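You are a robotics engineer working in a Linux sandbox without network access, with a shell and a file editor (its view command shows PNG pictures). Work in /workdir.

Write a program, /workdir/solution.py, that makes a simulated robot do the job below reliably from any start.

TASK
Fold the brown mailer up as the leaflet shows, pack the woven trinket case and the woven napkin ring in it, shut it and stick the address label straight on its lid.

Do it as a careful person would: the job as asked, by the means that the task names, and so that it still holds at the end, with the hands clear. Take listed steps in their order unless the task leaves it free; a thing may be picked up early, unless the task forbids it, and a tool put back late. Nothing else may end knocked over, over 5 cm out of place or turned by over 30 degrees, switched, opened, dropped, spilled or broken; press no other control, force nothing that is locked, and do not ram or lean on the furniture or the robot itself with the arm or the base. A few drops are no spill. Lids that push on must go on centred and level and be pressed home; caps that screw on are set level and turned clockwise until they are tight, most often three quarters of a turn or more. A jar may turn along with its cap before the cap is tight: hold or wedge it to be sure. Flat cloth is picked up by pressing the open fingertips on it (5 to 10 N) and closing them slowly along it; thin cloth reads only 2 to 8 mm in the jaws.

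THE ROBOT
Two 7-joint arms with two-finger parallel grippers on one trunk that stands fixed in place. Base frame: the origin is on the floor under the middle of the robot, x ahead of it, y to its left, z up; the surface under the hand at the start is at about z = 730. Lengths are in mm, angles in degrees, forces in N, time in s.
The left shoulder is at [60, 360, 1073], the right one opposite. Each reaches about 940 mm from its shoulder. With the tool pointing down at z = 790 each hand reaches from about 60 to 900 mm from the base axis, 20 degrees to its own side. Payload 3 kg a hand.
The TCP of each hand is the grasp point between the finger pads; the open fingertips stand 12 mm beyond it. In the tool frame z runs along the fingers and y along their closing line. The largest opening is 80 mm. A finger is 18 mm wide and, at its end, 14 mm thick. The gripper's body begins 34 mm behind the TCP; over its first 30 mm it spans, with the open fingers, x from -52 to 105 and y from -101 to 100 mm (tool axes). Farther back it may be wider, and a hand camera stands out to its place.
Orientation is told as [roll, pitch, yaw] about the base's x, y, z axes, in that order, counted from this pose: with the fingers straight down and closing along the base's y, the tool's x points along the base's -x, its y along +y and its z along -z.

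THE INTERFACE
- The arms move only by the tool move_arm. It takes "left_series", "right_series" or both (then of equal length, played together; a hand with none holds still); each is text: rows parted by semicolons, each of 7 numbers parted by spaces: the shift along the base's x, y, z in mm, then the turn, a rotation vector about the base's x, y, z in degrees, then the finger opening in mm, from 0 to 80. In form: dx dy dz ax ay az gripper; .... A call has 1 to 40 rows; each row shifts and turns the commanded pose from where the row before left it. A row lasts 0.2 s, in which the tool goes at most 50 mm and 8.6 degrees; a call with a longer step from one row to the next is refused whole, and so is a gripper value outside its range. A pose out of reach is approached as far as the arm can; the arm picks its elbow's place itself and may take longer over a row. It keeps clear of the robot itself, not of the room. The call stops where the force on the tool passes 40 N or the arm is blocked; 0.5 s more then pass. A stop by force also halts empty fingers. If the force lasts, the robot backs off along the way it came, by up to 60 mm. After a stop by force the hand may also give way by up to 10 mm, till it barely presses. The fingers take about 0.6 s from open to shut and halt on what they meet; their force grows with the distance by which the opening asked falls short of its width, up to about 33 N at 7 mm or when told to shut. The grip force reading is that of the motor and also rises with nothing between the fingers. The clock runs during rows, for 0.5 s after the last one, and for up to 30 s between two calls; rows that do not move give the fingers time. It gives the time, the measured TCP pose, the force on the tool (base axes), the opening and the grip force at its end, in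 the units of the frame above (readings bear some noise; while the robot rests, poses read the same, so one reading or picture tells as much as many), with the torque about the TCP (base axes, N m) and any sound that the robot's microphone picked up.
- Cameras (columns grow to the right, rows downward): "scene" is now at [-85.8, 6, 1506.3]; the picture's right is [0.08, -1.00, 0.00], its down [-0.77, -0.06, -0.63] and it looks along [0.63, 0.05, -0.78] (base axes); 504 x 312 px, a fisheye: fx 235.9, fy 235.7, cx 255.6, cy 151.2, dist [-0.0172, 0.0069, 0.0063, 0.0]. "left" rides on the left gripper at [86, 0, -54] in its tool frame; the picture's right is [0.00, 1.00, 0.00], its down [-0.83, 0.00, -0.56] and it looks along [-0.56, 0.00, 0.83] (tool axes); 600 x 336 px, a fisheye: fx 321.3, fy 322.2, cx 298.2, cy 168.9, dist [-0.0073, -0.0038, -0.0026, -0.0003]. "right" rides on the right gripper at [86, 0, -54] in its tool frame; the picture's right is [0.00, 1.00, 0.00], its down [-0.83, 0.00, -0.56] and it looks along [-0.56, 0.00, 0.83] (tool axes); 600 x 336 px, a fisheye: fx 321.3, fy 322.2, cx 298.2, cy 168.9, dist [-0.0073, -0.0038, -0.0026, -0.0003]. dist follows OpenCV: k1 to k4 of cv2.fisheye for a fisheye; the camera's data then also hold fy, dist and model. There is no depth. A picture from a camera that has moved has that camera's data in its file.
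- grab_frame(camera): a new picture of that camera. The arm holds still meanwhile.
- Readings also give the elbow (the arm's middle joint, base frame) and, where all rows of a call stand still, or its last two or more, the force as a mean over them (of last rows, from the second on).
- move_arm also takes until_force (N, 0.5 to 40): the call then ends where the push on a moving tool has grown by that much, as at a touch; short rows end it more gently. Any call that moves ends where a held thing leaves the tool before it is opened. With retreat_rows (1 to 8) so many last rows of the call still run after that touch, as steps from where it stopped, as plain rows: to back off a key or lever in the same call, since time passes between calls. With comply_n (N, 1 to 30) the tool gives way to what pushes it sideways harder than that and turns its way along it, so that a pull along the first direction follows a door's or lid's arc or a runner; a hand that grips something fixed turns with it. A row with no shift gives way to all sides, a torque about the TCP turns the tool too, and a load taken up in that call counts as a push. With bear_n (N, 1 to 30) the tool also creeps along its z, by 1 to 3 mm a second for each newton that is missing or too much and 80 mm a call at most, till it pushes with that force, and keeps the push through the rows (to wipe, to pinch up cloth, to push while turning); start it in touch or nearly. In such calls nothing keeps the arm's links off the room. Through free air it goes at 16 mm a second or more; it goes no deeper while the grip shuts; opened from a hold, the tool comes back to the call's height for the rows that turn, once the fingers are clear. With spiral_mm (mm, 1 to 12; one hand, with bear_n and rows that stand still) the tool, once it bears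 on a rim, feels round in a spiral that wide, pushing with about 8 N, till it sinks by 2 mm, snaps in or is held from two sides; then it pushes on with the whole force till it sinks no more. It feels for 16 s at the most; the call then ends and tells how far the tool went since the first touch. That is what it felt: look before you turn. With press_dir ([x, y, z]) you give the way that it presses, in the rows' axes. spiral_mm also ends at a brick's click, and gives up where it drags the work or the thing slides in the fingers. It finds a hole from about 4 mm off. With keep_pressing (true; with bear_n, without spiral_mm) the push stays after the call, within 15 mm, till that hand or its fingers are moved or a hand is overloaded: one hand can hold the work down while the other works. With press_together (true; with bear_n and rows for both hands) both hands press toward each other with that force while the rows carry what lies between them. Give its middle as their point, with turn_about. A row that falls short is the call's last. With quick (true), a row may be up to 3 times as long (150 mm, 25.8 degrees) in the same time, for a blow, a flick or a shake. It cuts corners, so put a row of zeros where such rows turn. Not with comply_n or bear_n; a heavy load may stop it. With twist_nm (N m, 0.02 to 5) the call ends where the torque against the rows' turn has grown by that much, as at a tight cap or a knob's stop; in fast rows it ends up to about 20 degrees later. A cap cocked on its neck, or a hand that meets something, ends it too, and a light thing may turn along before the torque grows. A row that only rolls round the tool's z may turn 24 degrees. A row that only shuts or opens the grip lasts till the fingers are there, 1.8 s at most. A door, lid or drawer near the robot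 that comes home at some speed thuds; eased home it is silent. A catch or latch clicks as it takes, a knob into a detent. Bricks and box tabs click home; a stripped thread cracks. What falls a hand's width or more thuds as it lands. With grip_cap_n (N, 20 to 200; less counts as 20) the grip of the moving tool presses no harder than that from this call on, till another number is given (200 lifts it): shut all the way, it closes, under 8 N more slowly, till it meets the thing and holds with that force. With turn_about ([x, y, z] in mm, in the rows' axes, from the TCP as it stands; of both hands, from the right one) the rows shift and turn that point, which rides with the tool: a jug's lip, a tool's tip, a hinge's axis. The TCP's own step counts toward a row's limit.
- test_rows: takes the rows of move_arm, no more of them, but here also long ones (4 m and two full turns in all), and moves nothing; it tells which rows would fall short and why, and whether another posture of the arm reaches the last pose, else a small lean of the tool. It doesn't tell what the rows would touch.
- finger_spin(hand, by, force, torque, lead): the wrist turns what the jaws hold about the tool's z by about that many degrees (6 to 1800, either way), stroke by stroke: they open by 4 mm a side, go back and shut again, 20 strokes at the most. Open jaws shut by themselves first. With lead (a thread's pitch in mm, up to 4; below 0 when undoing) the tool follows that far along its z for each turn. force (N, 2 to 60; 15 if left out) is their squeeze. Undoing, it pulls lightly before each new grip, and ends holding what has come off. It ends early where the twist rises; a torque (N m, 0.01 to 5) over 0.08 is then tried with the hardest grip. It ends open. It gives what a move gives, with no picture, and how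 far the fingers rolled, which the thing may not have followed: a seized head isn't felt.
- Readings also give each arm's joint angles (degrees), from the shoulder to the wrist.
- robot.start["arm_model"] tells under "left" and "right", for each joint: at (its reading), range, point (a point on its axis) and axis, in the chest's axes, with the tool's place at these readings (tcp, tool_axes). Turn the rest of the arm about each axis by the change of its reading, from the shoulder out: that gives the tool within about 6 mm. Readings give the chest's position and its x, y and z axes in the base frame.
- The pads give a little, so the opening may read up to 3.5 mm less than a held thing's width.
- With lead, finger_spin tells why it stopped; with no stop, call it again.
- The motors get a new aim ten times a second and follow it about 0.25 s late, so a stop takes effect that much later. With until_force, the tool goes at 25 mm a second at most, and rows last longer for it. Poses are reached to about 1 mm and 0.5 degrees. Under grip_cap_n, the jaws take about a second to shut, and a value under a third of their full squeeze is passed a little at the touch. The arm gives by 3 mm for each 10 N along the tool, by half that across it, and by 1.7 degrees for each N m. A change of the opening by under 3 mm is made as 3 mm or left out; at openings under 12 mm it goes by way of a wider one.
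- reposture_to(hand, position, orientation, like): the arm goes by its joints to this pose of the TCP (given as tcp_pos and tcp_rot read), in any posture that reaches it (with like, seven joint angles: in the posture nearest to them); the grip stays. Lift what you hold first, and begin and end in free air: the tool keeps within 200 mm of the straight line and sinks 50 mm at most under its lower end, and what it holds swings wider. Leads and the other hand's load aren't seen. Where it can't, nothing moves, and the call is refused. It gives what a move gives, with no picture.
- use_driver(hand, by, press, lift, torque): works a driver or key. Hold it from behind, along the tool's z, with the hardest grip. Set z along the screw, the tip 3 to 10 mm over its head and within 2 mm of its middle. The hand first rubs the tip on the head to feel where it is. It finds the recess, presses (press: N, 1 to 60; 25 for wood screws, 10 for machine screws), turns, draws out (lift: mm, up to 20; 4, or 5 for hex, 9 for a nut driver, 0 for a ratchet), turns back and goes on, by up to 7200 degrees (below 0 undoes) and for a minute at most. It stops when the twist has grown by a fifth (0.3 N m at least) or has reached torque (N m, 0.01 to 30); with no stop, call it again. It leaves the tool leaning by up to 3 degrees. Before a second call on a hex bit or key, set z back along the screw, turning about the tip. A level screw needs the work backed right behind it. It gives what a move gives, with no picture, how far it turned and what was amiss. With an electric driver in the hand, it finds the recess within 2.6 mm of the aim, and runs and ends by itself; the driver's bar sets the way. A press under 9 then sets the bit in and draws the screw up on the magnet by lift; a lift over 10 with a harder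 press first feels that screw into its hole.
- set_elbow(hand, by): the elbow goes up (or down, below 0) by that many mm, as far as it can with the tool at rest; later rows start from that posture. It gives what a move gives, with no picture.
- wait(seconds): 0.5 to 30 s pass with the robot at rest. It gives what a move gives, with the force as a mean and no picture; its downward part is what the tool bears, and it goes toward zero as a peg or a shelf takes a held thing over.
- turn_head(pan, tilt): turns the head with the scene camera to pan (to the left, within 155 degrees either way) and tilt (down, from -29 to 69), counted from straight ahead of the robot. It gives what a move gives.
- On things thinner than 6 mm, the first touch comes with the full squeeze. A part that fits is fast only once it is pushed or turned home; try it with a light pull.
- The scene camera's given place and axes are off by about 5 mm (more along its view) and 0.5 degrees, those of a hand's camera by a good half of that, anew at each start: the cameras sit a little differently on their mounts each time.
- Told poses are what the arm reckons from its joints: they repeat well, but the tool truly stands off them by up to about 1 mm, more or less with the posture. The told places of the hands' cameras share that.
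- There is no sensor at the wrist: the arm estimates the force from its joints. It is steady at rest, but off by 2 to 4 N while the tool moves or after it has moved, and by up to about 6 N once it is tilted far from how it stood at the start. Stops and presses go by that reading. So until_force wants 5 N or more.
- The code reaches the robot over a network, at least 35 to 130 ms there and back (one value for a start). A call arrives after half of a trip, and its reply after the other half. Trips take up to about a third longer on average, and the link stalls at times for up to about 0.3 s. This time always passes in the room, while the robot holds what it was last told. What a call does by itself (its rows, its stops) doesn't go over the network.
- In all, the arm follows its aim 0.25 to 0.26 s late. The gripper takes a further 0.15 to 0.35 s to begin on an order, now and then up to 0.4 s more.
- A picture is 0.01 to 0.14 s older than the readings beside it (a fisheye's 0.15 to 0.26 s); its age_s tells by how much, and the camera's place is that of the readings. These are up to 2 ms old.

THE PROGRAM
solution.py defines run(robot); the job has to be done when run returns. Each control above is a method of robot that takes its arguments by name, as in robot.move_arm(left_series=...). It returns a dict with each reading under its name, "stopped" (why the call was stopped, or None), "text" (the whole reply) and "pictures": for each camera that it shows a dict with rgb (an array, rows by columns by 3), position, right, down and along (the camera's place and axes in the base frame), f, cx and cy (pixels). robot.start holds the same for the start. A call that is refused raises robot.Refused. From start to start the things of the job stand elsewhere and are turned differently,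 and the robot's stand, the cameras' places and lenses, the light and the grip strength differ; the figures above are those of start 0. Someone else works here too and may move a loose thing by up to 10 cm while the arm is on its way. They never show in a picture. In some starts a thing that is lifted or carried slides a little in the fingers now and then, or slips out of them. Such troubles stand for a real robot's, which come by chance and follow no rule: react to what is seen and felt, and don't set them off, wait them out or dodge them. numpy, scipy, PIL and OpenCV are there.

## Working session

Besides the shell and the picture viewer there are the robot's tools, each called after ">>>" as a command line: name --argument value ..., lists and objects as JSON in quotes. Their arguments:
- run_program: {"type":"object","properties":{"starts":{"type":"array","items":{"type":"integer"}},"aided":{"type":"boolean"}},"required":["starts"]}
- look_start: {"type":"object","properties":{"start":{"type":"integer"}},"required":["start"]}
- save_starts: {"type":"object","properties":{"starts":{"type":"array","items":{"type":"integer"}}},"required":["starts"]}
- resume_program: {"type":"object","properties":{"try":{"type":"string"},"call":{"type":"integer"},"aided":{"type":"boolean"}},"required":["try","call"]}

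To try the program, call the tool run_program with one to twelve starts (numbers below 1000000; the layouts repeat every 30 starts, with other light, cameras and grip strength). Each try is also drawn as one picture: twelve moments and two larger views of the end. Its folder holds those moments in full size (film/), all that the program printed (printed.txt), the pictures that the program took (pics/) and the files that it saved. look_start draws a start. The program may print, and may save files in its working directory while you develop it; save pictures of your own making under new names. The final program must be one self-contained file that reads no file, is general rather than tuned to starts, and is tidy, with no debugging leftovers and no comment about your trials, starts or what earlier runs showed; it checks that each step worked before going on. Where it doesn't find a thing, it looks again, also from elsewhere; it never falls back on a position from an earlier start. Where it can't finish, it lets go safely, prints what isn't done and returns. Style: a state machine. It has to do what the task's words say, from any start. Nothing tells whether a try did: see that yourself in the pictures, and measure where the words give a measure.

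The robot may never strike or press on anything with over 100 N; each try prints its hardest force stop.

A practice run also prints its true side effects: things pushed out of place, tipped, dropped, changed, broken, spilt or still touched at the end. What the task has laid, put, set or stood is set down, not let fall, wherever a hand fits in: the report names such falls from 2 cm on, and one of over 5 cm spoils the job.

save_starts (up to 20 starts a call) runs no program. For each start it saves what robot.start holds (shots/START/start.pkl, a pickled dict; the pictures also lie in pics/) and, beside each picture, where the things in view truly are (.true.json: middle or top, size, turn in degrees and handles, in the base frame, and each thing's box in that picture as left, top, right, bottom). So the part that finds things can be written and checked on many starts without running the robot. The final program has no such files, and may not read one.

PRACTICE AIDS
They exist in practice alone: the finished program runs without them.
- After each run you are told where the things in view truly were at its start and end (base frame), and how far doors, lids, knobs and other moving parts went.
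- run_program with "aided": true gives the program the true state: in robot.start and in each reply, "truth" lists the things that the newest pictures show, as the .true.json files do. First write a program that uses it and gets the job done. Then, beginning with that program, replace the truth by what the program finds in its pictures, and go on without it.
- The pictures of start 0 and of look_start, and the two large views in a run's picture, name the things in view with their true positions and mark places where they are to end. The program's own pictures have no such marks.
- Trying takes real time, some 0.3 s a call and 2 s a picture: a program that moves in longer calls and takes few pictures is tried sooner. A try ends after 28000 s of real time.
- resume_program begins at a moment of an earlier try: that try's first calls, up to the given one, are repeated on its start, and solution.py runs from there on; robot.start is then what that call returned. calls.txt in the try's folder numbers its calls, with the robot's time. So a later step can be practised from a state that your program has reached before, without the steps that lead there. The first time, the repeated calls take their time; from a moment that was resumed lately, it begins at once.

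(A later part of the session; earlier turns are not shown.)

```bash
cd /workdir; ls; ls dev; cat dev/lib1.py; cat dev/sB.py; cat dev/sC.py; cat dev/e24.py
```

```text
dev
pics
runs
shots
solution.py
start0
summ.py
L
X.pkl
cam.py
e1.py
e10.py
e11.py
e12.py
e13.py
e14.py
e15.py
e16.py
e17.py
e18.py
e19.py
e2.py
e20.py
e21.py
e22.py
e23.py
e24.py
e3.py
e4.py
e5.py
e6.py
e7.py
e8.py
e9.py
fit2.py
fitarm.py
ikt.py
kin.py
lib0.py
lib1.py
mont.py
o1
o2
r1.py
sB.py
sC.py
sim.py
t1.py
t2.py
t3.py
t4.py
t5.py
t6.py
import numpy as np, cv2, math, json, pickle, time, builtins, os, sys
from scipy.spatial.transform import Rotation as Rot
_log=open('log.txt','w') if 'runs' in os.getcwd() else sys.stdout
def print(*a,**k):
    builtins.print(*a,**k,file=_log); _log.flush()
np.set_printoptions(precision=1,suppress=True)
L,R='left','right'
R0=np.diag([-1.,1.,-1.])
def V(*a): return np.array(a,float)
def rpy(r=0,p=0,y=0): return Rot.from_euler('xyz',[r,p,y],degrees=True).as_matrix()@R0
def rot(axis,deg):
    a=np.asarray(axis,float); return Rot.from_rotvec(a/np.linalg.norm(a)*math.radians(deg)).as_matrix()
def sin(d): return math.sin(math.radians(d))
def cos(d): return math.cos(math.radians(d))
U,Vv,W=np.eye(3)
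def hand(cam,lean=0,to=None):
    """fingers down, camera toward cam (angle from +u, or vector), body leaned toward `to`"""
    x=V(cos(cam),sin(cam),0) if np.isscalar(cam) else np.asarray(cam,float)
    M=np.column_stack([x,np.cross(-W,x),-W])
    if lean: M=rot(np.cross(W,V(cos(to),sin(to),0) if np.isscalar(to) else to),lean)@M
    return M
def at(p,M,c=(0,0,12.3),g=None): return (np.asarray(p,float)-M@np.asarray(c,float),M,g)
def low(M): return V(-9*np.sign(round(M[2,0],3)),0,12.3)
SHT={'brown mailer ':'','right ':'R','left ':'L',' wall':'','wall ':'','lid wing':'wing','tuck flap':'tuck',' ear':'Ear'}
def short(n):
    for a,c in SHT.items(): n=n.replace(a,c)
    return n
class Abort(Exception): pass
class Bot:
    strict=True
    def __init__(s,robot):
        s.r=robot; s.last=robot.start; s.p={};s.R={};s.g={}; s.T={}; s.fresh=set(); s.n=0
        for h in(L,R): s.sync(h); s.g[h]=min(80,max(0,s.last[h+'_finger_gap']))
        s.take(s.last); s.M=np.eye(3); s.o=V(0,0,730)
    def take(s,rep):
        s.last={**s.last,**rep}; s.fresh=set()
        for t in rep.get('truth') or []: s.T[t['name']]=t; s.fresh.add(t['name'])
        s.extra=[l for l in rep['text'].split('\n') if not l.startswith(('clock','left_','right_','chest','head pan','stops so far','left joints allow','right joints allow'))]
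        return rep
    def frame(s,x=None,y=None,yaw=None):
        if x is None: m=s.T['brown mailer']; x,y,yaw=m['centre'][0],m['centre'][1],m['yaw']
        s.o=V(x,y,730); s.M=rot(W,yaw)
    def sync(s,h): s.p[h]=np.array(s.last[h+'_tcp_pos'],float); s.R[h]=rpy(*s.last[h+'_tcp_rot'])
    def pos(s,h): return s.M.T@(np.array(s.last[h+'_tcp_pos'],float)-s.o)
    def cmd(s,h): return s.M.T@(s.p[h]-s.o)
    def ori(s,h): return s.M.T@s.R[h]
    def force(s,h): return s.M.T@np.array(s.last[h+'_wrist_force'],float)
    def ang(s,n):
        for k,t in s.T.items():
            if short(k)==n: return t['now']
    def path(s,h,wps,step,ang):
        out=[];p,M,g=s.p[h],s.R[h],s.g[h]
        for w in wps:
            w=tuple(w)+(None,)*(3-len(w))
            p1=p if w[0] is None else s.o+s.M@np.array(w[0],float); M1=M if w[1] is None else s.M@w[1]; g=g if w[2] is None else w[2]
            rv=Rot.from_matrix(M1@M.T).as_rotvec()
            n=max(1,int(math.ceil(max(np.linalg.norm(p1-p)/step,np.degrees(np.linalg.norm(rv))/ang)-1e-6)))
            for i in range(1,n+1): out.append((p+(p1-p)*i/n,Rot.from_rotvec(rv*i/n).as_matrix()@M,g))
            p,M=p1,M1
        return out
    def mv(s,left=None,right=None,step=45,ang=8,**kw):
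        paths={h:s.path(h,w,step,ang) for h,w in((L,left),(R,right)) if w}
        n=max(len(v) for v in paths.values())
        paths={h:v+[v[-1]]*(n-len(v)) for h,v in paths.items()}
        for k in range(0,n,40):
            args={}
            for h,v in paths.items():
                rows=[]
                for p,M,g in v[k:k+40]:
                    d=p-s.p[h]; a=Rot.from_matrix(M@s.R[h].T).as_rotvec(degrees=True)
                    rows.append(' '.join('%.3f'%x for x in [*d,*a,g])); s.p[h],s.R[h],s.g[h]=p,M,g
                args[h+'_series']='; '.join(rows)
            s.take(s.r.move_arm(**args,**kw)); s.n+=1
            if s.extra and not(kw.get('until_force') and s.last['stopped'] and 'limit' not in s.last['stopped']): print('   !!',[l[:230] for l in s.extra],*[np.array(s.last[h+'_joint angles']) for h in paths])
            reset=any('measured one' in l or 'out of reach' in l for l in s.extra)
            if kw.get('bear_n') and not s.last['stopped']:
                for h in paths: s.sync(h)
            elif s.last['stopped'] and not kw.get('until_force'):
                for h in(L,R): s.sync(h)
            elif reset or s.last['stopped']:
                for h in paths: s.sync(h)
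            for h in paths:
                e=np.linalg.norm(s.cmd(h)-s.pos(h))
                if e>13 and not kw.get('bear_n'): print('   !! off',h,s.cmd(h),s.pos(h),s.last[h+'_joint angles'])
            if s.strict and (any('out of reach' in l for l in s.extra) or 'limit' in (s.last['stopped'] or '')): s.S('ABORT'); raise Abort()
            if s.last['stopped']: break
        return s.last
    def test(s,left=None,right=None):
        paths={h:s.path(h,w,3000,60) for h,w in((L,left),(R,right)) if w}; n=max(len(v) for v in paths.values()); args={}
        for h,v in paths.items():
            p,M=s.p[h],s.R[h]; r=[]
            for q,N,g in v+[v[-1]]*(n-len(v)):
                r.append(' '.join('%.3f'%x for x in [*(q-p),*Rot.from_matrix(N@M.T).as_rotvec(degrees=True),g])); p,M=q,N
            args[h+'_series']='; '.join(r)
        t=s.r.test_rows(**args)['text']
        return 'ok' if t.startswith('every') else t.replace(' hand would fall short','').replace('the arm would meet','meets').replace(' (1 is at the shoulder)','')[:110]
    def go(s,h,*wps,**kw): return s.mv(**{h:list(wps)},**kw)
    def by(s,h,d,**kw): return s.go(h,(s.cmd(h)+np.asarray(d,float),),**kw)
    def bear(s,h,n,rows=6,**kw):
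        s.go(h,*[(None,)]*rows,bear_n=n,keep_pressing=True,**kw)
    def off(s,h,d=(0,0,25)):
        s.by(h,d); s.sync(h)
    def pic(s,cam): s.n+=1; return s.take(s.r.grab_frame(camera=cam))['pictures'][cam]
    def wait(s,t): s.n+=1; return s.take(s.r.wait(seconds=t))
    def S(s,tag='',hs=(L,R),th=1.5):
        m=s.T.get('brown mailer')
        print('%d t%.0f'%(s.n,s.last['clock']),tag,*['%s%s F%s'%(h[0],s.pos(h),np.round(s.force(h)).astype(int)) for h in hs],'|',*([*[int(x) for x in m['centre']],int(m['yaw']),m['tilt'],'' if 'brown mailer' in s.fresh else '(old)'] if m else []),' '.join('%s=%.0f'%(short(n),t['now']) if abs(t['now'])>8 else '%s=%.1f'%(short(n),t['now']) for n,t in sorted(s.T.items()) if 'now' in t and n in s.fresh and abs(t['now'])>th))
    def J(s): print('   J',*[np.round(s.last[h+'_joint angles']).astype(int) for h in(L,R)],'elb',*[np.round(s.last[h+'_elbow']).astype(int) for h in(L,R)])
def run(robot):
    try: main(Bot(robot))
    except Abort: print('aborted')
HB=V(0,51.5,1.4)
def dirn(phi): return V(0,-cos(phi),sin(phi))
def stageB(b,work,u=-68,snap=lambda *a:0):
    G=lambda lean:hand(180,lean,180); Mr=lambda rho,lean=10:rot(U,rho)@G(lean)
    MH=hand(72,26,50); ph=V(40,101,2.8)
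    b.mv([at((u,-120,120),Mr(18,-8),g=80)],[at(ph+V(100,0,150),hand(0),g=0),at(ph+V(0,0,60),MH,low(MH))])
    def push(phi,r):
        lean=np.interp(phi,[20,75],[-8,8]); return at(HB+V(u,0,0)+dirn(phi)*r,Mr(18,lean),V(0,-40,12.3)+G(lean).T@W*14)
    b.mv([push(0,170)],[at(ph+V(0,0,8),MH,low(MH))],step=25)
    b.go(R,at(ph-V(0,0,3),MH,low(MH)),until_force=6); b.bear(R,18); b.S('held'); b.J(); snap('held')
    b.go(L,push(0,153),until_force=5,step=3); b.S('touch')
    b.go(L,*[push(p,158) for p in(0,2,4,6,9,12,16,20,25,30)],*[push(p,159) for p in range(35,76,5)]); b.S('70'); snap('70')
    grip=lambda phi,rho,r=130:at(HB+V(u,0,0)+dirn(phi)*103+dirn(90-rho)*(r-103),Mr(rho))
    b.go(L,grip(90,0),step=10,ang=5); b.S('90'); b.J(); snap('90')
    b.go(L,(None,None,0)); b.S('pinch'); print(b.last['left_finger_gap']); snap('pinch')
    b.off(R,(0,15,20)); b.go(R,at((100,170,60),MH),at((280,100,170),hand(30,10,20)))
    b.go(L,*[grip(p,90-p,129) for p in(95,100,105,110,115,120,125,130,135,139,143)]); b.S('140'); snap('140')
    b.wait(6); b.S('hold')
    b.go(L,*[grip(p,90-p,130) for p in range(140,94,-5)],grip(90,0,132),grip(82,8,133)); b.S('82')
    b.frame(*work)
    b.go(L,grip(82,8,133),step=20); b.S('moved'); b.J()
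    b.go(L,grip(77,13,130),*[grip(p,p/5.5,128.5) for p in range(70,-1,-5)]); b.S('flat'); b.J(); snap('flat')
def side_hand(s,cam,lean=0,to=0):
    return hand(cam,lean,to) if s>0 else hand(180-cam,lean,180-to)
def fing(M,d,g,z=12.3,y=7):
    """point of the finger that lies toward d"""
    return V(0,np.sign(M[:,1]@np.asarray(d,float))*(g/2+y),z)
def frontear(b,h,s,snap,top=120):
    m=V(s,1,1); M=side_hand(s,0,20,0); c=fing(M,Vv,80)
    P=lambda a,r=32,w=26:at(m*V(90+r*cos(a),-51.5+r*sin(a),w),M,c)
    b.go(h,at(m*V(150,-85,110),M,c,80),at(m*V(124,-82,26),M,c)); snap('fe0')
    b.go(h,*[P(a) for a in range(-40,41,20)],step=10); b.S('fe40'); snap('fe40')
    b.go(h,*[P(a) for a in np.linspace(60,top,4)],step=10); b.S('fe120'); snap('fe120')
    b.go(h,P(132),step=6); b.S('fe132')
    b.wait(5)
    b.go(h,*[P(a) for a in(100,80,60)],at(m*V(135,-25,30),M,c),step=15); b.S('out'); snap('out')
def backear(b,h,s,snap,back=77,lean=36,g=36):
    m=V(s,1,1)
    def P(a,rad=33,w=27):
        M=side_hand(s,np.interp(a,[0,50,100],[0,-28,-45]),lean,np.interp(a,[25,100],[0,-20]))
        return at(m*(V(90,51.5+w/math.tan(math.radians(back)),w)+V(cos(a),-sin(a),0)*rad),M,fing(M,Vv,g),g)
    p=P(-30,42); d=m*V(45,0,10)
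    b.go(h,(p[0]+d,p[1],g)); snap('be')
    b.go(h,p,P(-15,36),step=10); b.S('be0'); snap('be0')
    b.go(h,*[P(e) for e in(0,15,30,45)],step=10); b.S('be45'); snap('be45')
    b.go(h,*[P(e) for e in(60,75,90)],step=10); b.S('be90'); snap('be90')
    b.go(h,*[P(e) for e in(100,110)],step=10); b.S('be110'); snap('be110')
    b.go(h,*[P(e) for e in(118,126)],step=10); b.S('be118'); snap('be118')
    b.wait(5); b.S('held')
    b.go(h,*[P(e) for e in(100,80,60,45)],step=15); b.S('back'); snap('back')
    b.by(h,m*V(50,0,20)); b.S('out')

def sidewall(b,h,s,snap,v0=-10):
    o=L if h==R else R; m=V(s,1,1); M=side_hand(s,0,25,0); c=V(-9,0,12.3)
    home=(b.cmd(o),b.ori(o)); piv=m*V(-93.3,0,0); T=rot(Vv,-7.5*s); p=b.pos(o)
    v1=-25
    b.mv(**{o:[(p+V(0,0,45),)],h:[at(m*V(240,v1,80),M,c,0),at(m*V(225,v1,12),M,c)]}); snap('lift')
    b.go(h,at(m*V(203,v1,12),M,c),step=8); b.S('under')
    b.go(o,home,step=5,ang=1.5); b.S('down'); snap('down')
    b.go(h,*[at(m*V(93.3+r*cos(a),v1,1.4+r*sin(a)),M,c) for a,r in((10,104),(20,100),(35,97),(50,95),(65,95),(78,95),(86,95))],step=10); b.S('up'); snap('up')
    b.wait(2)
    M=side_hand(s,-90); f=lambda g:fing(M,-s*U,g,y=0)
    b.go(h,at(m*V(170,v0,95),b.ori(h),c),at(m*V(235,v0,110),M,f(50),50),at(m*V(200,v0,62),M,f(50))); b.S('turned'); snap('turned')
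    P=lambda u,w,g=50:at(m*V(u,v0,w),M,f(g),g)
    b.go(h,P(170,72),P(140,88),P(115,95),step=10); b.S('vert'); snap('vert')
    b.go(h,P(95,98),P(75,92),step=8); b.S('r1'); snap('r1')
    b.go(h,P(60,80,70),P(52,64,70),step=8); b.S('r2'); snap('r2')
    b.go(h,P(49,50,70),P(50,35,66),step=5); b.S('r3'); snap('r3')
    b.go(h,P(56,26,56),P(66,22,38),step=5); b.S('r4'); snap('r4')
    b.go(h,P(76,20,22),step=5); b.S('r5'); snap('r5')
    b.go(h,P(85.2,20,9),step=3); b.S('r6'); snap('r6')
def main(b):
    b.frame()
    stageB(b,(490,-40,-90)); b.frame(); no=lambda t:0
    backear(b,R,1,no); b.J()
    frontear(b,R,1,no); b.pic('right'); b.pic('scene')
    sidewall(b,R,1,lambda t:b.J() if t in('lift','r3') else 0)
    b.pic('right'); b.pic('scene')
```

```bash
cd /workdir; cat dev/sim.py; cat dev/t4.py; cat dev/L
```

```text
"""My own rough offline model of the blank and two floating hands (for path planning only)."""
import numpy as np, mujoco, cv2, math
from scipy.spatial.transform import Rotation as Rot
from scipy.spatial import ConvexHull
T=1.4
def f(*a): return ' '.join('%.6f'%(x/1000) for x in np.ravel(a))
meshes=[];POLY={}
def conv(name,pts,rgba='.7 .55 .35 1',extra=''):
    pts=np.array(pts,float); POLY[name]=pts
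    lo,hi=pts.min(0),pts.max(0)
    if len(pts)==8 and all(np.all(np.isclose(p,lo)|np.isclose(p,hi)) for p in pts):
        return f'<geom name="{name}" type="box" pos="{f((lo+hi)/2)}" size="{f((hi-lo)/2)}" rgba="{rgba}" {extra}/>'
    meshes.append(f'<mesh name="{name}" vertex="{f(pts)}"/>')
    return f'<geom name="{name}" type="mesh" mesh="{name}" rgba="{rgba}" {extra}/>'
def box(x,y,z): return [(a,b,c) for a in x for b in y for c in z]
def plate(name,poly,rgba='.7 .55 .35 1'): return conv(name,[(u,v,w) for u,v in poly for w in(-T,T)],rgba,'density="180" friction="0.45" priority="1" ')
def rect(u0,u1,v0,v1): return [(u0,v0),(u1,v0),(u1,v1),(u0,v1)]
LEN={}
def panel(name,pos,axis,poly,L,kids='',rgba='.7 .55 .35 1',lim=(-5,140)):
    LEN[name]=L
    return f'<body name="{name}"><joint name="{name}" pos="{f(pos[0],pos[1],0)}" axis="{axis[0]} {axis[1]} 0" range="{lim[0]} {lim[1]}" armature="2e-5" damping="{L*2e-5}" frictionloss="{L*1.4e-4}" solreffriction="0.004 1" solimpfriction=".99 .999 .001"/>{plate(name,poly,rgba)}{kids}</body>'
WING=[(82,202.5),(129,186),(129,154),(123,141),(114,129),(102,119),(88,112),(82,112)]
def build(items=False):
    meshes.clear()
    def ear(s,t): return panel('LR'[s>0]+('back' if t>0 else 'front')+'Ear',(90*s,0),(0,-s),[(s*u,t*v) for u,v in[(90,53.5),(137.5,53.5),(137.5,92),(112,107),(90,107)]],54,rgba='.8 .45 .3 1',lim=(-5,175))
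    def side(s):
        n='LR'[s>0]
        inner=panel(n+'inner',(157.1*s,0),(0,-s),[(157.1*s,48.5),(211.5*s,45.5),(211.5*s,-45.5),(157.1*s,-48.5)],97,rgba='.6 .65 .35 1')
        top=panel(n+'top',(150.3*s,0),(0,-s),rect(150.3*s,157.1*s,-49,49),98,inner,rgba='.5 .4 .6 1')
        return panel(n+'outer',(93.3*s,0),(0,-s),rect(93.3*s,150.3*s,-53,53),103,top,rgba='.75 .65 .4 1')
    def wing(s): return panel('LR'[s>0]+'wing',(82*s,0),(0,-s),[(s*u,v) for u,v in WING],90,rgba='.8 .45 .3 1')
    tuck=panel('tuck',(0,208.2),(1,0),[(-77,208.2),(77,208.2),(77,238),(71,252),(57,258),(-57,258),(-71,252),(-77,238)],154,rgba='.6 .65 .35 1')
    lid=panel('lid',(0,108.5),(1,0),rect(-82,82,108.5,208.2),164,tuck+wing(1)+wing(-1),rgba='.75 .65 .4 1')
    back=panel('back',(0,51.5),(1,0),rect(-90,90,51.5,108.5),180,lid+ear(1,1)+ear(-1,1))
    front=panel('front',(0,-51.5),(-1,0),rect(-90,90,-108.5,-51.5),180,ear(1,-1)+ear(-1,-1))
    blank=f'<body name="floor" pos="0 0 0.0014"><freejoint name="floor"/>{plate("floor",rect(-93.3,93.3,-51.5,51.5),".6 .47 .3 1")}{front}{back}{side(1)}{side(-1)}</body>'
    def hand(h):
        n=h[0]; wh='.9 .9 .9 1' if n=='r' else '.7 .8 .95 1'; e='mass="0" friction="0.6"'
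        fing=''
        for k,s in enumerate((1,-1)):
            fing+=f'<body name="{n}f{k}" gravcomp="1"><inertial pos="0 0 0" mass="0.1" diaginertia="1e-4 1e-4 1e-4"/><joint name="{n}f{k}" type="slide" axis="0 {s} 0" range="0 0.04" damping="200" armature="1"/>'
            fing+=conv(f'{n}pad{k}',box((-9,9),(0,8*s),(-5.7,12.3)),'.15 .15 .15 1','mass="0" friction="1.0" priority="2" condim="4"')
            fing+=conv(f'{n}fin{k}',box((-9,9),(8*s,14*s),(12.2,))+box((-10,10),(8*s,26*s),(-34,))+box((-10,10),(26*s,),(-22,)),wh,e)+'</body>'
        g=conv(n+'body',box((-20,20),(-101,100),(-34,))+box((-31,31),(-101,100),(-60,-95)),wh,e)
        g+=conv(n+'cube',box((-52,0),(-22,22),(-36,-75)),'.5 .5 .5 1',e)
        g+=conv(n+'cam',box((62,105),(-22,22),(-50,-95)),'.2 .2 .3 1',e)+conv(n+'stalk',box((0,70),(-12,12),(-75,-105)),'.2 .2 .3 1',e)
        g+=conv(n+'wrist',[(r*math.cos(a),r*math.sin(a),z) for a in np.arange(8)*math.pi/4 for r,z in((45,-95),(58,-150),(58,-290))],wh,e)
        j=''.join(f'<joint name="{n}{a}" type="slide" axis="{ax}" stiffness="3400" damping="380"/>' for a,ax in zip('xyz',('1 0 0','0 1 0','0 0 1')))
        return f'<body name="{h}" gravcomp="1">{j}<joint name="{n}b" type="ball" stiffness="60" damping="6.5"/><inertial pos="0 0 0" mass="2" diaginertia=".02 .02 .02"/>{g}{fing}</body>'
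    w=blank+hand('left')+hand('right')+conv('table',box((-600,600),(-400,500),(-30,0)),'.85 .85 .8 1','friction="0.45"')
    act=''.join(f'<position name="{n}{k}" joint="{n}f{k}" kp="9400" forcerange="-33 33"/>' for n in'lr' for k in(0,1))
    eq=''.join(f'<joint joint1="{n}f0" joint2="{n}f1" solref="0.004 1"/>' for n in'lr')
    ex=''.join(f'<exclude body1="{n}f0" body2="{n}f1"/>' for n in'lr')
    return f'<mujoco><option timestep="0.001" integrator="implicitfast" cone="elliptic" impratio="10"/><default><geom solref="0.003 1" solimp=".97 .995 .0005"/><joint solreflimit="0.003 1" solimplimit=".98 .999 .001"/></default><asset>{"".join(meshes)}</asset><worldbody>{w}</worldbody><actuator>{act}</actuator><equality>{eq}</equality><contact>{ex}</contact></mujoco>'
R0=np.diag([-1.,1.,-1.]); HS=('left','right')
class Refused(Exception): pass
class Sim:
    """box frame = world, placed at base O with yaw -90"""
    Refused=Refused
    def __init__(s,O=(520,0,730),edge=None):
        s.m=m=mujoco.MjModel.from_xml_string(build()); s.d=d=mujoco.MjData(m)
        if edge is not None: m.geom('table').pos[1]+=(edge+400)/1000; POLY['table'][:,1]+=edge+400
        s.O=np.array(O,float); s.B=Rot.from_euler('z',-90,degrees=True).as_matrix()
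        s.names=list(LEN); s.qi=np.array([m.joint(n).qposadr[0] for n in s.names]); s.ji=np.array([m.joint(n).id for n in s.names]); s.L=np.array([LEN[n] for n in s.names])
        s.mx=np.zeros(len(s.L)); s.rest=s.mx.copy(); s.p={};s.R={};s.g={}; s.hits={}; s.frames=[]
        for h,y in zip(HS,(300,-300)): s.put(h,np.array([560,y,1000.]),R0,80)
        s.crease(0); mujoco.mj_forward(m,d); s.start=s.reply()
    def put(s,h,p,R,g):
        s.p[h],s.R[h],s.g[h]=p,R,g; s.aim(h,p,R,g); a=s.m.joint(h[0]+'x').qposadr[0]; s.d.qpos[a:a+7]=s.m.qpos_spring[a:a+7]; s.d.qpos[a+7:a+9]=g/2000
    def state(s,**a):
        """name=(angle now, largest fold so far)"""
        for n,v in a.items():
            i=s.names.index(n); now,mx=v if isinstance(v,tuple) else (v,None)
            if mx is not None: s.mx[i]=mx; s.rest[i]=max(0,0.6*(mx-12))
            s.d.qpos[s.qi[i]]=math.radians(now)
        s.crease(0); mujoco.mj_forward(s.m,s.d); s.start=s.reply()
    def aim(s,h,p,R,g):
        a=s.m.joint(h[0]+'x').qposadr[0]; s.m.qpos_spring[a:a+3]=s.B.T@(p-s.O)/1000; s.m.qpos_spring[a+3:a+7]=Rot.from_matrix(s.B.T@R).as_quat()[[3,0,1,2]]
        k=2*HS.index(h); s.d.ctrl[k:k+2]=g/2000 if g>0 else -0.004
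    def crease(s,dt):
        q=np.degrees(s.d.qpos[s.qi]); s.mx=np.maximum(s.mx,q)
        s.rest=np.maximum(s.rest,0.5*(q-12)); s.rest+=np.maximum(0,0.6*(q-12)-s.rest)*dt/2.5
        M=s.L*(0.00145+0.0006*np.exp(-np.maximum(s.mx-20,0)/25))
        k=np.minimum(s.L*0.017/180,M/np.maximum(s.mx-0.55*np.maximum(s.mx-12,0),1))
        s.m.jnt_stiffness[s.ji]=k*180/math.pi; s.m.qpos_spring[s.qi]=np.radians(s.rest)
    def ang(s): return dict(zip(s.names,np.degrees(s.d.qpos[s.qi])))
    def force(s,h):
        a=s.m.joint(h[0]+'x').dofadr[0]; return s.B@s.d.qfrc_constraint[a:a+3]
    def run(s,t,fn=None):
        n=max(1,round(t/0.02))
        for i in range(n):
            if fn: fn((i+1)/n)
            s.crease(0.02); mujoco.mj_step(s.m,s.d,20)
            if i%3==0:
                for a,b in s.d.contact.geom:
                    a,b=s.m.geom(a).name,s.m.geom(b).name
                    if a[1:] in('body','cube','cam','stalk','wrist') or b[1:] in('body','cube','cam','stalk','wrist'): s.hits[a+'-'+b]=1
    def pose(s,h): b=s.d.body(h); return s.O+s.B@b.xpos*1000, s.B@b.xmat.reshape(3,3)
    def reply(s,stopped=None):
        r=dict(stopped=stopped,clock=s.d.time,pictures={'left':0,'right':0,'scene':0},text='clock'+('\nHIT '+' '.join(s.hits) if s.hits else '')+('\n'+stopped if stopped else '')); s.hits={}
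        for h in HS:
            p,R=s.pose(h); r[h+'_tcp_pos']=p; r[h+'_tcp_rot']=Rot.from_matrix(R@R0).as_euler('xyz',degrees=True); r[h+'_wrist_force']=s.force(h)
            r[h+'_finger_gap']=s.d.joint(h[0]+'f0').qpos[0]*2000; r[h+'_joint angles']=[]; r[h+'_elbow']=[0,0,0]; r[h+'_grasp_force']=abs(s.d.actuator_force[2*HS.index(h)]); r[h+'_torque']=np.zeros(3)
        p,R=s.pose('floor')
        r['truth']=[dict(name='brown mailer',centre=p,yaw=math.degrees(math.atan2(R[1,0],R[0,0])),tilt=round(math.degrees(math.acos(min(1,R[2,2])))))]+[dict(name=n,now=a) for n,a in s.ang().items()]
        return r
    def grab_frame(s,camera): return s.reply()
    def wait(s,seconds): s.run(seconds); return s.reply()
    def move_arm(s,left_series=None,right_series=None,until_force=None,bear_n=None,quick=False,**kw):
        rows={h:np.array([[float(x) for x in r.split()] for r in t.split(';')]) for h,t in zip(HS,(left_series,right_series)) if t}
        f0={h:s.force(h) for h in HS}; stop=None
        for i in range(len(next(iter(rows.values())))):
            a={h:(s.p[h].copy(),s.R[h].copy(),s.g[h]) for h in rows}
            dur=0.2
            if until_force: dur=max(0.2,max(np.linalg.norm(v[i,:3]) for v in rows.values())/25)
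            if all(not v[i,:6].any() and v[i,6]!=a[h][2] for h,v in rows.items()): dur=0.8
            def fn(t):
                nonlocal stop
                if stop: return
                for h,v in rows.items():
                    s.p[h]=a[h][0]+v[i,:3]*t; s.R[h]=Rot.from_rotvec(v[i,3:6]*t,degrees=True).as_matrix()@a[h][1]; s.g[h]=v[i,6]
                    if bear_n:
                        z=s.R[h][:,2]; dz=z*np.clip((bear_n+s.force(h)@z)*2,-16,16)*0.02; a[h][0][:]+=dz
                    s.aim(h,s.p[h],s.R[h],s.g[h])
                    if until_force and np.linalg.norm(s.force(h)-f0[h])>until_force: stop='touch'
                for h in HS:
                    if np.linalg.norm(s.force(h))>40: stop='stopped: force passed its limit '+h
            s.run(dur,fn)
            if stop: break
        if stop:
            for h in HS if 'limit' in stop else rows: s.p[h],s.R[h]=s.pose(h); s.aim(h,s.p[h],s.R[h],s.g[h])
        s.run(0.5); return s.reply(stop)
    def cloud(s,n):
        if n not in s.C:
            P=POLY[n]; h=ConvexHull(P); pts=[]
            for t in h.simplices:
                for i in range(3):
                    a,b=P[t[i]],P[t[i-1]]; pts.append(np.linspace(a,b,int(np.linalg.norm(a-b)/4)+2))
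            s.C[n]=(np.unique(np.round(np.vstack(pts),1),axis=0),np.unique(np.round(h.equations,4),axis=0),int(s.m.geom(n).bodyid[0]))
        return s.C[n]
    C={}
    def gap(s,h,parts=('body','cube','cam','stalk','wrist'),skip=()):
        names=[n for n in POLY if n not in skip and n!='table' and (n[0]!=h[0] or n=='lid')]
        tf=lambda n:s.cloud(n)[0]@s.d.xmat[s.cloud(n)[2]].reshape(3,3).T+s.d.xpos[s.cloud(n)[2]]*1000
        Q=[tf(n) for n in names]; idx=np.repeat(np.arange(len(Q)),[len(q) for q in Q]); Q=np.vstack(Q); best=(99,'')
        for p in parts:
            P,E,b=s.cloud(h[0]+p); q=(Q-s.d.xpos[b]*1000)@s.d.xmat[b].reshape(3,3); near=np.nonzero(np.all((q>P.min(0)-30)&(q<P.max(0)+30),1))[0]
            if len(near):
                d=(q[near]@E[:,:3].T+E[:,3]).max(1); i=d.argmin(); best=min(best,(round(float(d[i]),1),p+'-'+names[idx[near[i]]]))
            best=min(best,(round(float(tf(h[0]+p)[:,2].min()),1),p+'-table'))
        return best
    def draw(s,az=-60,el=30,c=(0,20,70),sc=1.1,size=(400,330),tag='',hide=()):
        az,el=math.radians(az),math.radians(el); e=np.array([math.cos(az)*math.cos(el),math.sin(az)*math.cos(el),math.sin(el)]); x=np.array([-math.sin(az),math.cos(az),0]); y=np.cross(x,e); Wd,H=size
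        im=np.full((H,Wd,3),255,np.uint8); zb=np.full((H,Wd),-1e9); ids=np.zeros((H,Wd),int); X,Y=np.meshgrid(np.arange(Wd),np.arange(H)); k=0
        for n,P in POLY.items():
            if any(n.startswith(t) for t in hide) and n!='lid': continue
            g=s.m.geom(n); b=s.d.body(int(g.bodyid[0])); Q=P@b.xmat.reshape(3,3).T+b.xpos*1000-c; Q=np.c_[Q@x*sc+Wd/2,Q@y*sc+H/2,Q@e*sc]; hull=ConvexHull(Q)
            for tri,eq in zip(hull.simplices,hull.equations):
                if eq[2]<1e-3: continue
                mk=np.zeros((H,Wd),np.uint8); cv2.fillConvexPoly(mk,np.round(Q[tri,:2]*8).astype(np.int32),1,shift=3); i=np.nonzero(mk)
                z=np.minimum(-(eq[0]*i[1]+eq[1]*i[0]+eq[3])/eq[2],Q[tri,2].max()); ok=z>zb[i]; i=(i[0][ok],i[1][ok]); zb[i]=z[ok]
                im[i]=np.clip(g.rgba[2::-1]*255*(0.6+0.4*abs(eq[:3]@[.35,-.55,.75])),0,255); ids[i]=g.id+1
        ed=(ids!=np.roll(ids,1,0))|(ids!=np.roll(ids,1,1)); im[ed]=im[ed]*0.4
        cv2.putText(im,tag,(4,14),0,0.45,(0,0,200),1); return im
    def snap(s,*a,**k): s.frames.append(s.draw(*a,**k))
    def save(s,fn='/workdir/pics/a.png',cols=4):
        F=s.frames+[np.full_like(s.frames[0],255)]*(-len(s.frames)%cols); cv2.imwrite(fn,np.vstack([np.hstack(F[i:i+cols]) for i in range(0,len(F),cols)]))
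from lib1 import *
from sim import Sim
exec(open('sC.py').read())
r=Sim(); r.state(front=(90,90),back=(73,140))
def put(h,w): r.put(h,r.O+r.B@w[0],r.B@w[1],w[2])
put(L,at((-62,-51.5,28),hand(180,18,180),g=2.9)); r.state()
b=Bot(r); b.frame(); b.go(L,(None,None,0)); b.by(L,(0,0,-5))
def snap(t): r.snap(-80,12,tag=t,sc=1.3,c=(90,0,70)); print('   gap',r.gap(R))
backear(b,R,1,lambda t:0)
frontear(b,R,1,lambda t:0)
sidewall(b,R,1,snap); r.save()
#!/bin/bash
cd /workdir; date +%T; for r in $(ls runs | tail -${2:-1}); do d=runs/$r; echo "== $r"; cat $d/log.txt | cut -c1-${1:-200}; tail -5 $d/printed.txt; done
```

```bash
cd /workdir; ./dev/L 220 1; cat runs/029_start0/calls.txt | cut -c1-150; ls runs/029_start0 runs/029_start0/film runs/029_start0/pics | head -80; ls pics
```

```text
15:58:45
== 029_start0
4 t10 held l[-66.7 -80.2  11.9] F[-1  1  1] r[40.4 97.  17.8] F[ 5 -2 20] | 410 -30 732 -84 0  
   J [ 32  28  18 141 -74  29  37] [  -3   44   30  117    1   39 -146] elb [ 231  223 1316] [ 331 -330 1253]
5 t11 touch l[-66.8 -70.6  12.3] F[-1  1  0] r[40.3 97.  17.8] F[ 5 -3 20] | 410 -30 732 -84 0  
6 t16 70 l[-70.2  48.9 164.3] F[-1 -2 -2] r[40. 98. 18.] F[ 4  0 20] | 448 -25 783 -85 73  back=71 front=4.7 lid=2.2
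7 t17 90 l[-70.2  51.1 143.6] F[-1  0  0] r[39.9 97.9 17.7] F[ 4  0 20] | 448 -25 781 -85 73  back=73 front=3.9
   J [ -5  14  40 141  -4  21 -46] [  -3   44   31  117    1   38 -146] elb [ 202  318 1364] [ 331 -330 1253]
8 t18 pinch l[-70.1  51.6 143.6] F[-1 -2  0] r[39.8 97.8 17.7] F[ 3  0 19] | 461 -24 783 -85 88  back=88 front=2.3
2.9
11 t25 140 l[-71.1 167.1  90.4] F[-3  3 10] r[282.7 100.3 182.3] F[ 0 -1  1] | 503 -19 768 -84 144  back=138 Louter=-2.1 lid=6.1
12 t31 hold l[-71.  166.9  90. ] F[-3  2 10] r[282.7 100.4 182.2] F[ 0 -1  2] | 503 -19 768 -84 145  back=139 LbackEar=-1.9 Louter=-2.1 lid=5.8
13 t34 82 l[-70.6  31.5 144. ] F[ 0  3 -1] r[282.7 100.6 182. ] F[0 0 0] | 455 -24 784 -84 82  back=81
14 t36 moved l[-70.4  31.7 145. ] F[ 1 -1 -1] r[260.6  49.5 182.3] F[-1  0  2] | 535 -39 785 -90 82  back=80
   J [  2  21  31 132 -18  19 -44] [ -21    6   26  138   11   41 -130] elb [ 236  310 1344] [ 172 -364 1380]
15 t40 flat l[-70.1 -50.9  40.5] F[-1 -1  6] r[260.3  49.5 182.4] F[ 0 -1  2] | 492 -39 731 -90 0  back=70 front=89
   J [  8  31  25 138 -24  10 -36] [ -21    6   26  138   11   41 -130] elb [ 278  291 1306] [ 172 -364 1380]
17 t43 be0 l[-68.9 -52.9  40.5] F[0 0 6] r[132.4  41.7  37.4] F[0 1 1] | 491 -39 731 -90 0  front=90 RbackEar=5.7
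18 t45 be45 l[-69.1 -52.9  40.6] F[0 0 6] r[112.7  11.3  42.5] F[2 0 2] | 491 -39 732 -90 0  front=90 RbackEar=54
19 t47 be90 l[-69.2 -52.8  40.5] F[-2  0  4] r[82.9  3.4 43.8] F[ 2 -1  2] | 492 -39 732 -90 0  back=76 front=90 RbackEar=105
20 t48 be110 l[-69.1 -52.8  40.5] F[0 0 4] r[70.3  6.2 43.7] F[ 1 -2  2] | 492 -39 731 -90 0  back=72 front=89 RbackEar=122
21 t49 be118 l[-69.1 -52.7  40.5] F[0 0 4] r[62.3 10.2 43.4] F[ 1 -4  4] | 493 -39 731 -89 0  back=69 front=89 RbackEar=134
22 t54 held l[-69.1 -52.6  40.5] F[-1  0  6] r[62.4 10.3 43.5] F[ 1 -4  3] | 493 -39 731 -89 0  back=69 front=89 RbackEar=133
23 t56 back l[-69.5 -53.5  40.4] F[2 1 4] r[111.7  10.5  43.1] F[-1 -3  2] | 491 -39 732 -90 0  front=89 RbackEar=77
24 t57 out l[-69.3 -53.4  40.4] F[-1 -1  7] r[162.1  11.1  62.3] F[-2 -1  2] | 491 -39 731 -90 0  front=89 RbackEar=77
   J [  9  31  25 138 -24  10 -36] [ -24   27   38  140   68   20 -120] elb [ 278  290 1306] [ 265 -394 1325]
26 t61 fe40 l[-68.9 -52.7  40.3] F[0 4 6] r[119.7 -78.3  38.1] F[ 2 -4  0] | 494 -38 732 -88 0  front=89 RbackEar=77 RfrontEar=54
27 t63 fe120 l[-69.4 -53.2  40.3] F[-2  3  4] r[ 78.5 -70.2  38.4] F[2 0 0] | 492 -38 731 -90 0  front=89 RbackEar=77 RfrontEar=140
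28 t64 fe132 l[-69.4 -53.2  40.2] F[-1  3  6] r[ 73.5 -73.8  38.5] F[1 0 1] | 491 -39 732 -90 0  back=70 front=89 RbackEar=77 RfrontEar=150
30 t72 out l[-69.3 -53.4  40.1] F[1 3 6] r[139.5 -71.8  42.8] F[ 0 -1  2] | 491 -39 732 -90 0  front=89 RbackEar=77 RfrontEar=87
   J [  1  24  34 140 -19  15 -40] [ -18   27   27  145   58   15 -142] elb [ 252  309 1332] [ 269 -391 1322]
34 t75 under l[-71.5 -53.5  84.2] F[-5  0  1] r[219.5 -23.4  20.8] F[ 7 -1  1] | 486 -37 754 -90 25  front=65 RbackEar=77 RfrontEar=87
35 t77 down l[-70.5 -53.7  40.4] F[-5 -2  7] r[217.6 -23.8  20.4] F[6 1 2] | 490 -38 731 -91 0  back=70 front=90 RfrontEar=87 Rinner=6.2 Router=6.0 Rtop=6.6
36 t81 up l[-69.4 -52.9  40.2] F[-1  0  4] r[114.2 -24.6 103.8] F[2 0 2] | 492 -39 732 -90 0  front=89 RbackEar=83 RfrontEar=88 Rinner=8 Router=76 Rtop=18
38 t88 turned l[-68.9 -52.9  40.2] F[ 1 -1  6] r[225.1  -9.8  75.4] F[0 0 2] | 492 -39 732 -90 0  back=70 front=89 RfrontEar=87 Rinner=3.3 Router=39 Rtop=10
39 t90 vert l[-69.1 -52.9  40.2] F[0 1 4] r[141. -10. 108.] F[2 0 0] | 492 -39 732 -90 0  front=89 RbackEar=83 RfrontEar=88 Rinner=8.0 Router=76 Rtop=19
40 t92 r1 l[-69.3 -52.8  40.2] F[-1  0  5] r[101.2  -9.8 105.3] F[6 1 1] | 492 -39 732 -90 0  front=89 RbackEar=92 RfrontEar=90 Rinner=14 Router=90 Rtop=31
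41 t94 r2 l[-69.3 -52.9  40.2] F[-1  1  3] r[87.8 -9.5 77.4] F[ 1 -2  3] | 492 -39 731 -90 0  front=89 RbackEar=98 RfrontEar=90 Rinner=26 Router=90 Rtop=61
42 t96 r3 l[-69.3 -52.9  40.1] F[-1  0  5] r[83.  -9.5 48.6] F[ 0 -1  5] | 492 -39 731 -90 0  back=70 front=89 RbackEar=95 RfrontEar=89 Rinner=68 Router=90 Rtop=59
   J [  9  31  25 138 -24  10 -36] [ 25  24   3 139  -4  17  32] elb [ 278  290 1306] [ 243 -268 1328]
43 t97 r4 l[-67.9 -52.7  40. ] F[2 1 4] r[84.  -9.4 36.4] F[-3 -3  6] | 492 -40 731 -90 0  back=70 front=89 RbackEar=89 RfrontEar=89 Rinner=97 Router=88 Rtop=53
44 t98 r5 l[-66.6 -53.   40.1] F[7 3 2] r[85.1 -9.8 34.3] F[-6  0  5] | 491 -42 731 -90 0  back=69 front=89 RbackEar=89 RfrontEar=89 Rinner=110 Router=89 Rtop=48
45 t99 r6 l[-66.9 -53.   40.1] F[5 3 2] r[88.8 -9.8 34.2] F[-4 -2  4] | 491 -42 731 -90 0  back=69 front=89 RbackEar=90 RfrontEar=90 Rinner=119 Router=90 Rtop=48
1 5.0 s move_arm
2 6.7 s move_arm
3 8.0 s move_arm
4 9.7 s move_arm
5 11.4 s move_arm
6 15.8 s move_arm
7 17.1 s move_arm
8 18.5 s move_arm
9 19.2 s move_arm
10 21.9 s move_arm
11 24.6 s move_arm
12 31.2 s wait
13 34.1 s move_arm
14 35.7 s move_arm
15 39.5 s move_arm
16 41.2 s move_arm
17 43.2 s move_arm
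18 45.1 s move_arm
19 46.9 s move_arm
20 47.9 s move_arm
21 48.8 s move_arm
22 54.4 s wait
23 55.9 s move_arm
24 56.8 s move_arm
25 58.7 s move_arm
26 61.3 s move_arm
27 63.4 s move_arm
28 64.4 s move_arm
29 69.9 s wait
30 71.7 s move_arm
31 71.8 s grab_frame
32 71.8 s grab_frame
33 73.4 s move_arm
34 74.6 s move_arm
35 77.1 s move_arm
36 81.3 s move_arm
37 83.9 s wait
38 87.6 s move_arm
39 90.4 s move_arm
40 92.1 s move_arm
41 93.7 s move_arm
42 95.7 s move_arm
43 96.8 s move_arm
44 98.1 s move_arm
45 99.3 s move_arm
46 99.4 s grab_frame
47 99.5 s grab_frame
runs/029_start0:
calls.txt
film
film.png
log.txt
pics
printed.txt
solution.py

runs/029_start0/film:
00_0s.png
01_7s.png
02_22s.png
03_31s.png
04_45s.png
05_54s.png
06_70s.png
07_72s.png
08_84s.png
09_90s.png
10_99s.png
11_99s.png

runs/029_start0/pics:
000_left.json
000_left.png
000_right.json
000_right.png
000_scene.json
000_scene.png
040_right.json
040_right.png
041_scene.json
041_scene.png
059_right.json
059_right.png
060_scene.json
060_scene.png
a.png
b.png
m0.png
m1.png
m2.png
s0.png
```

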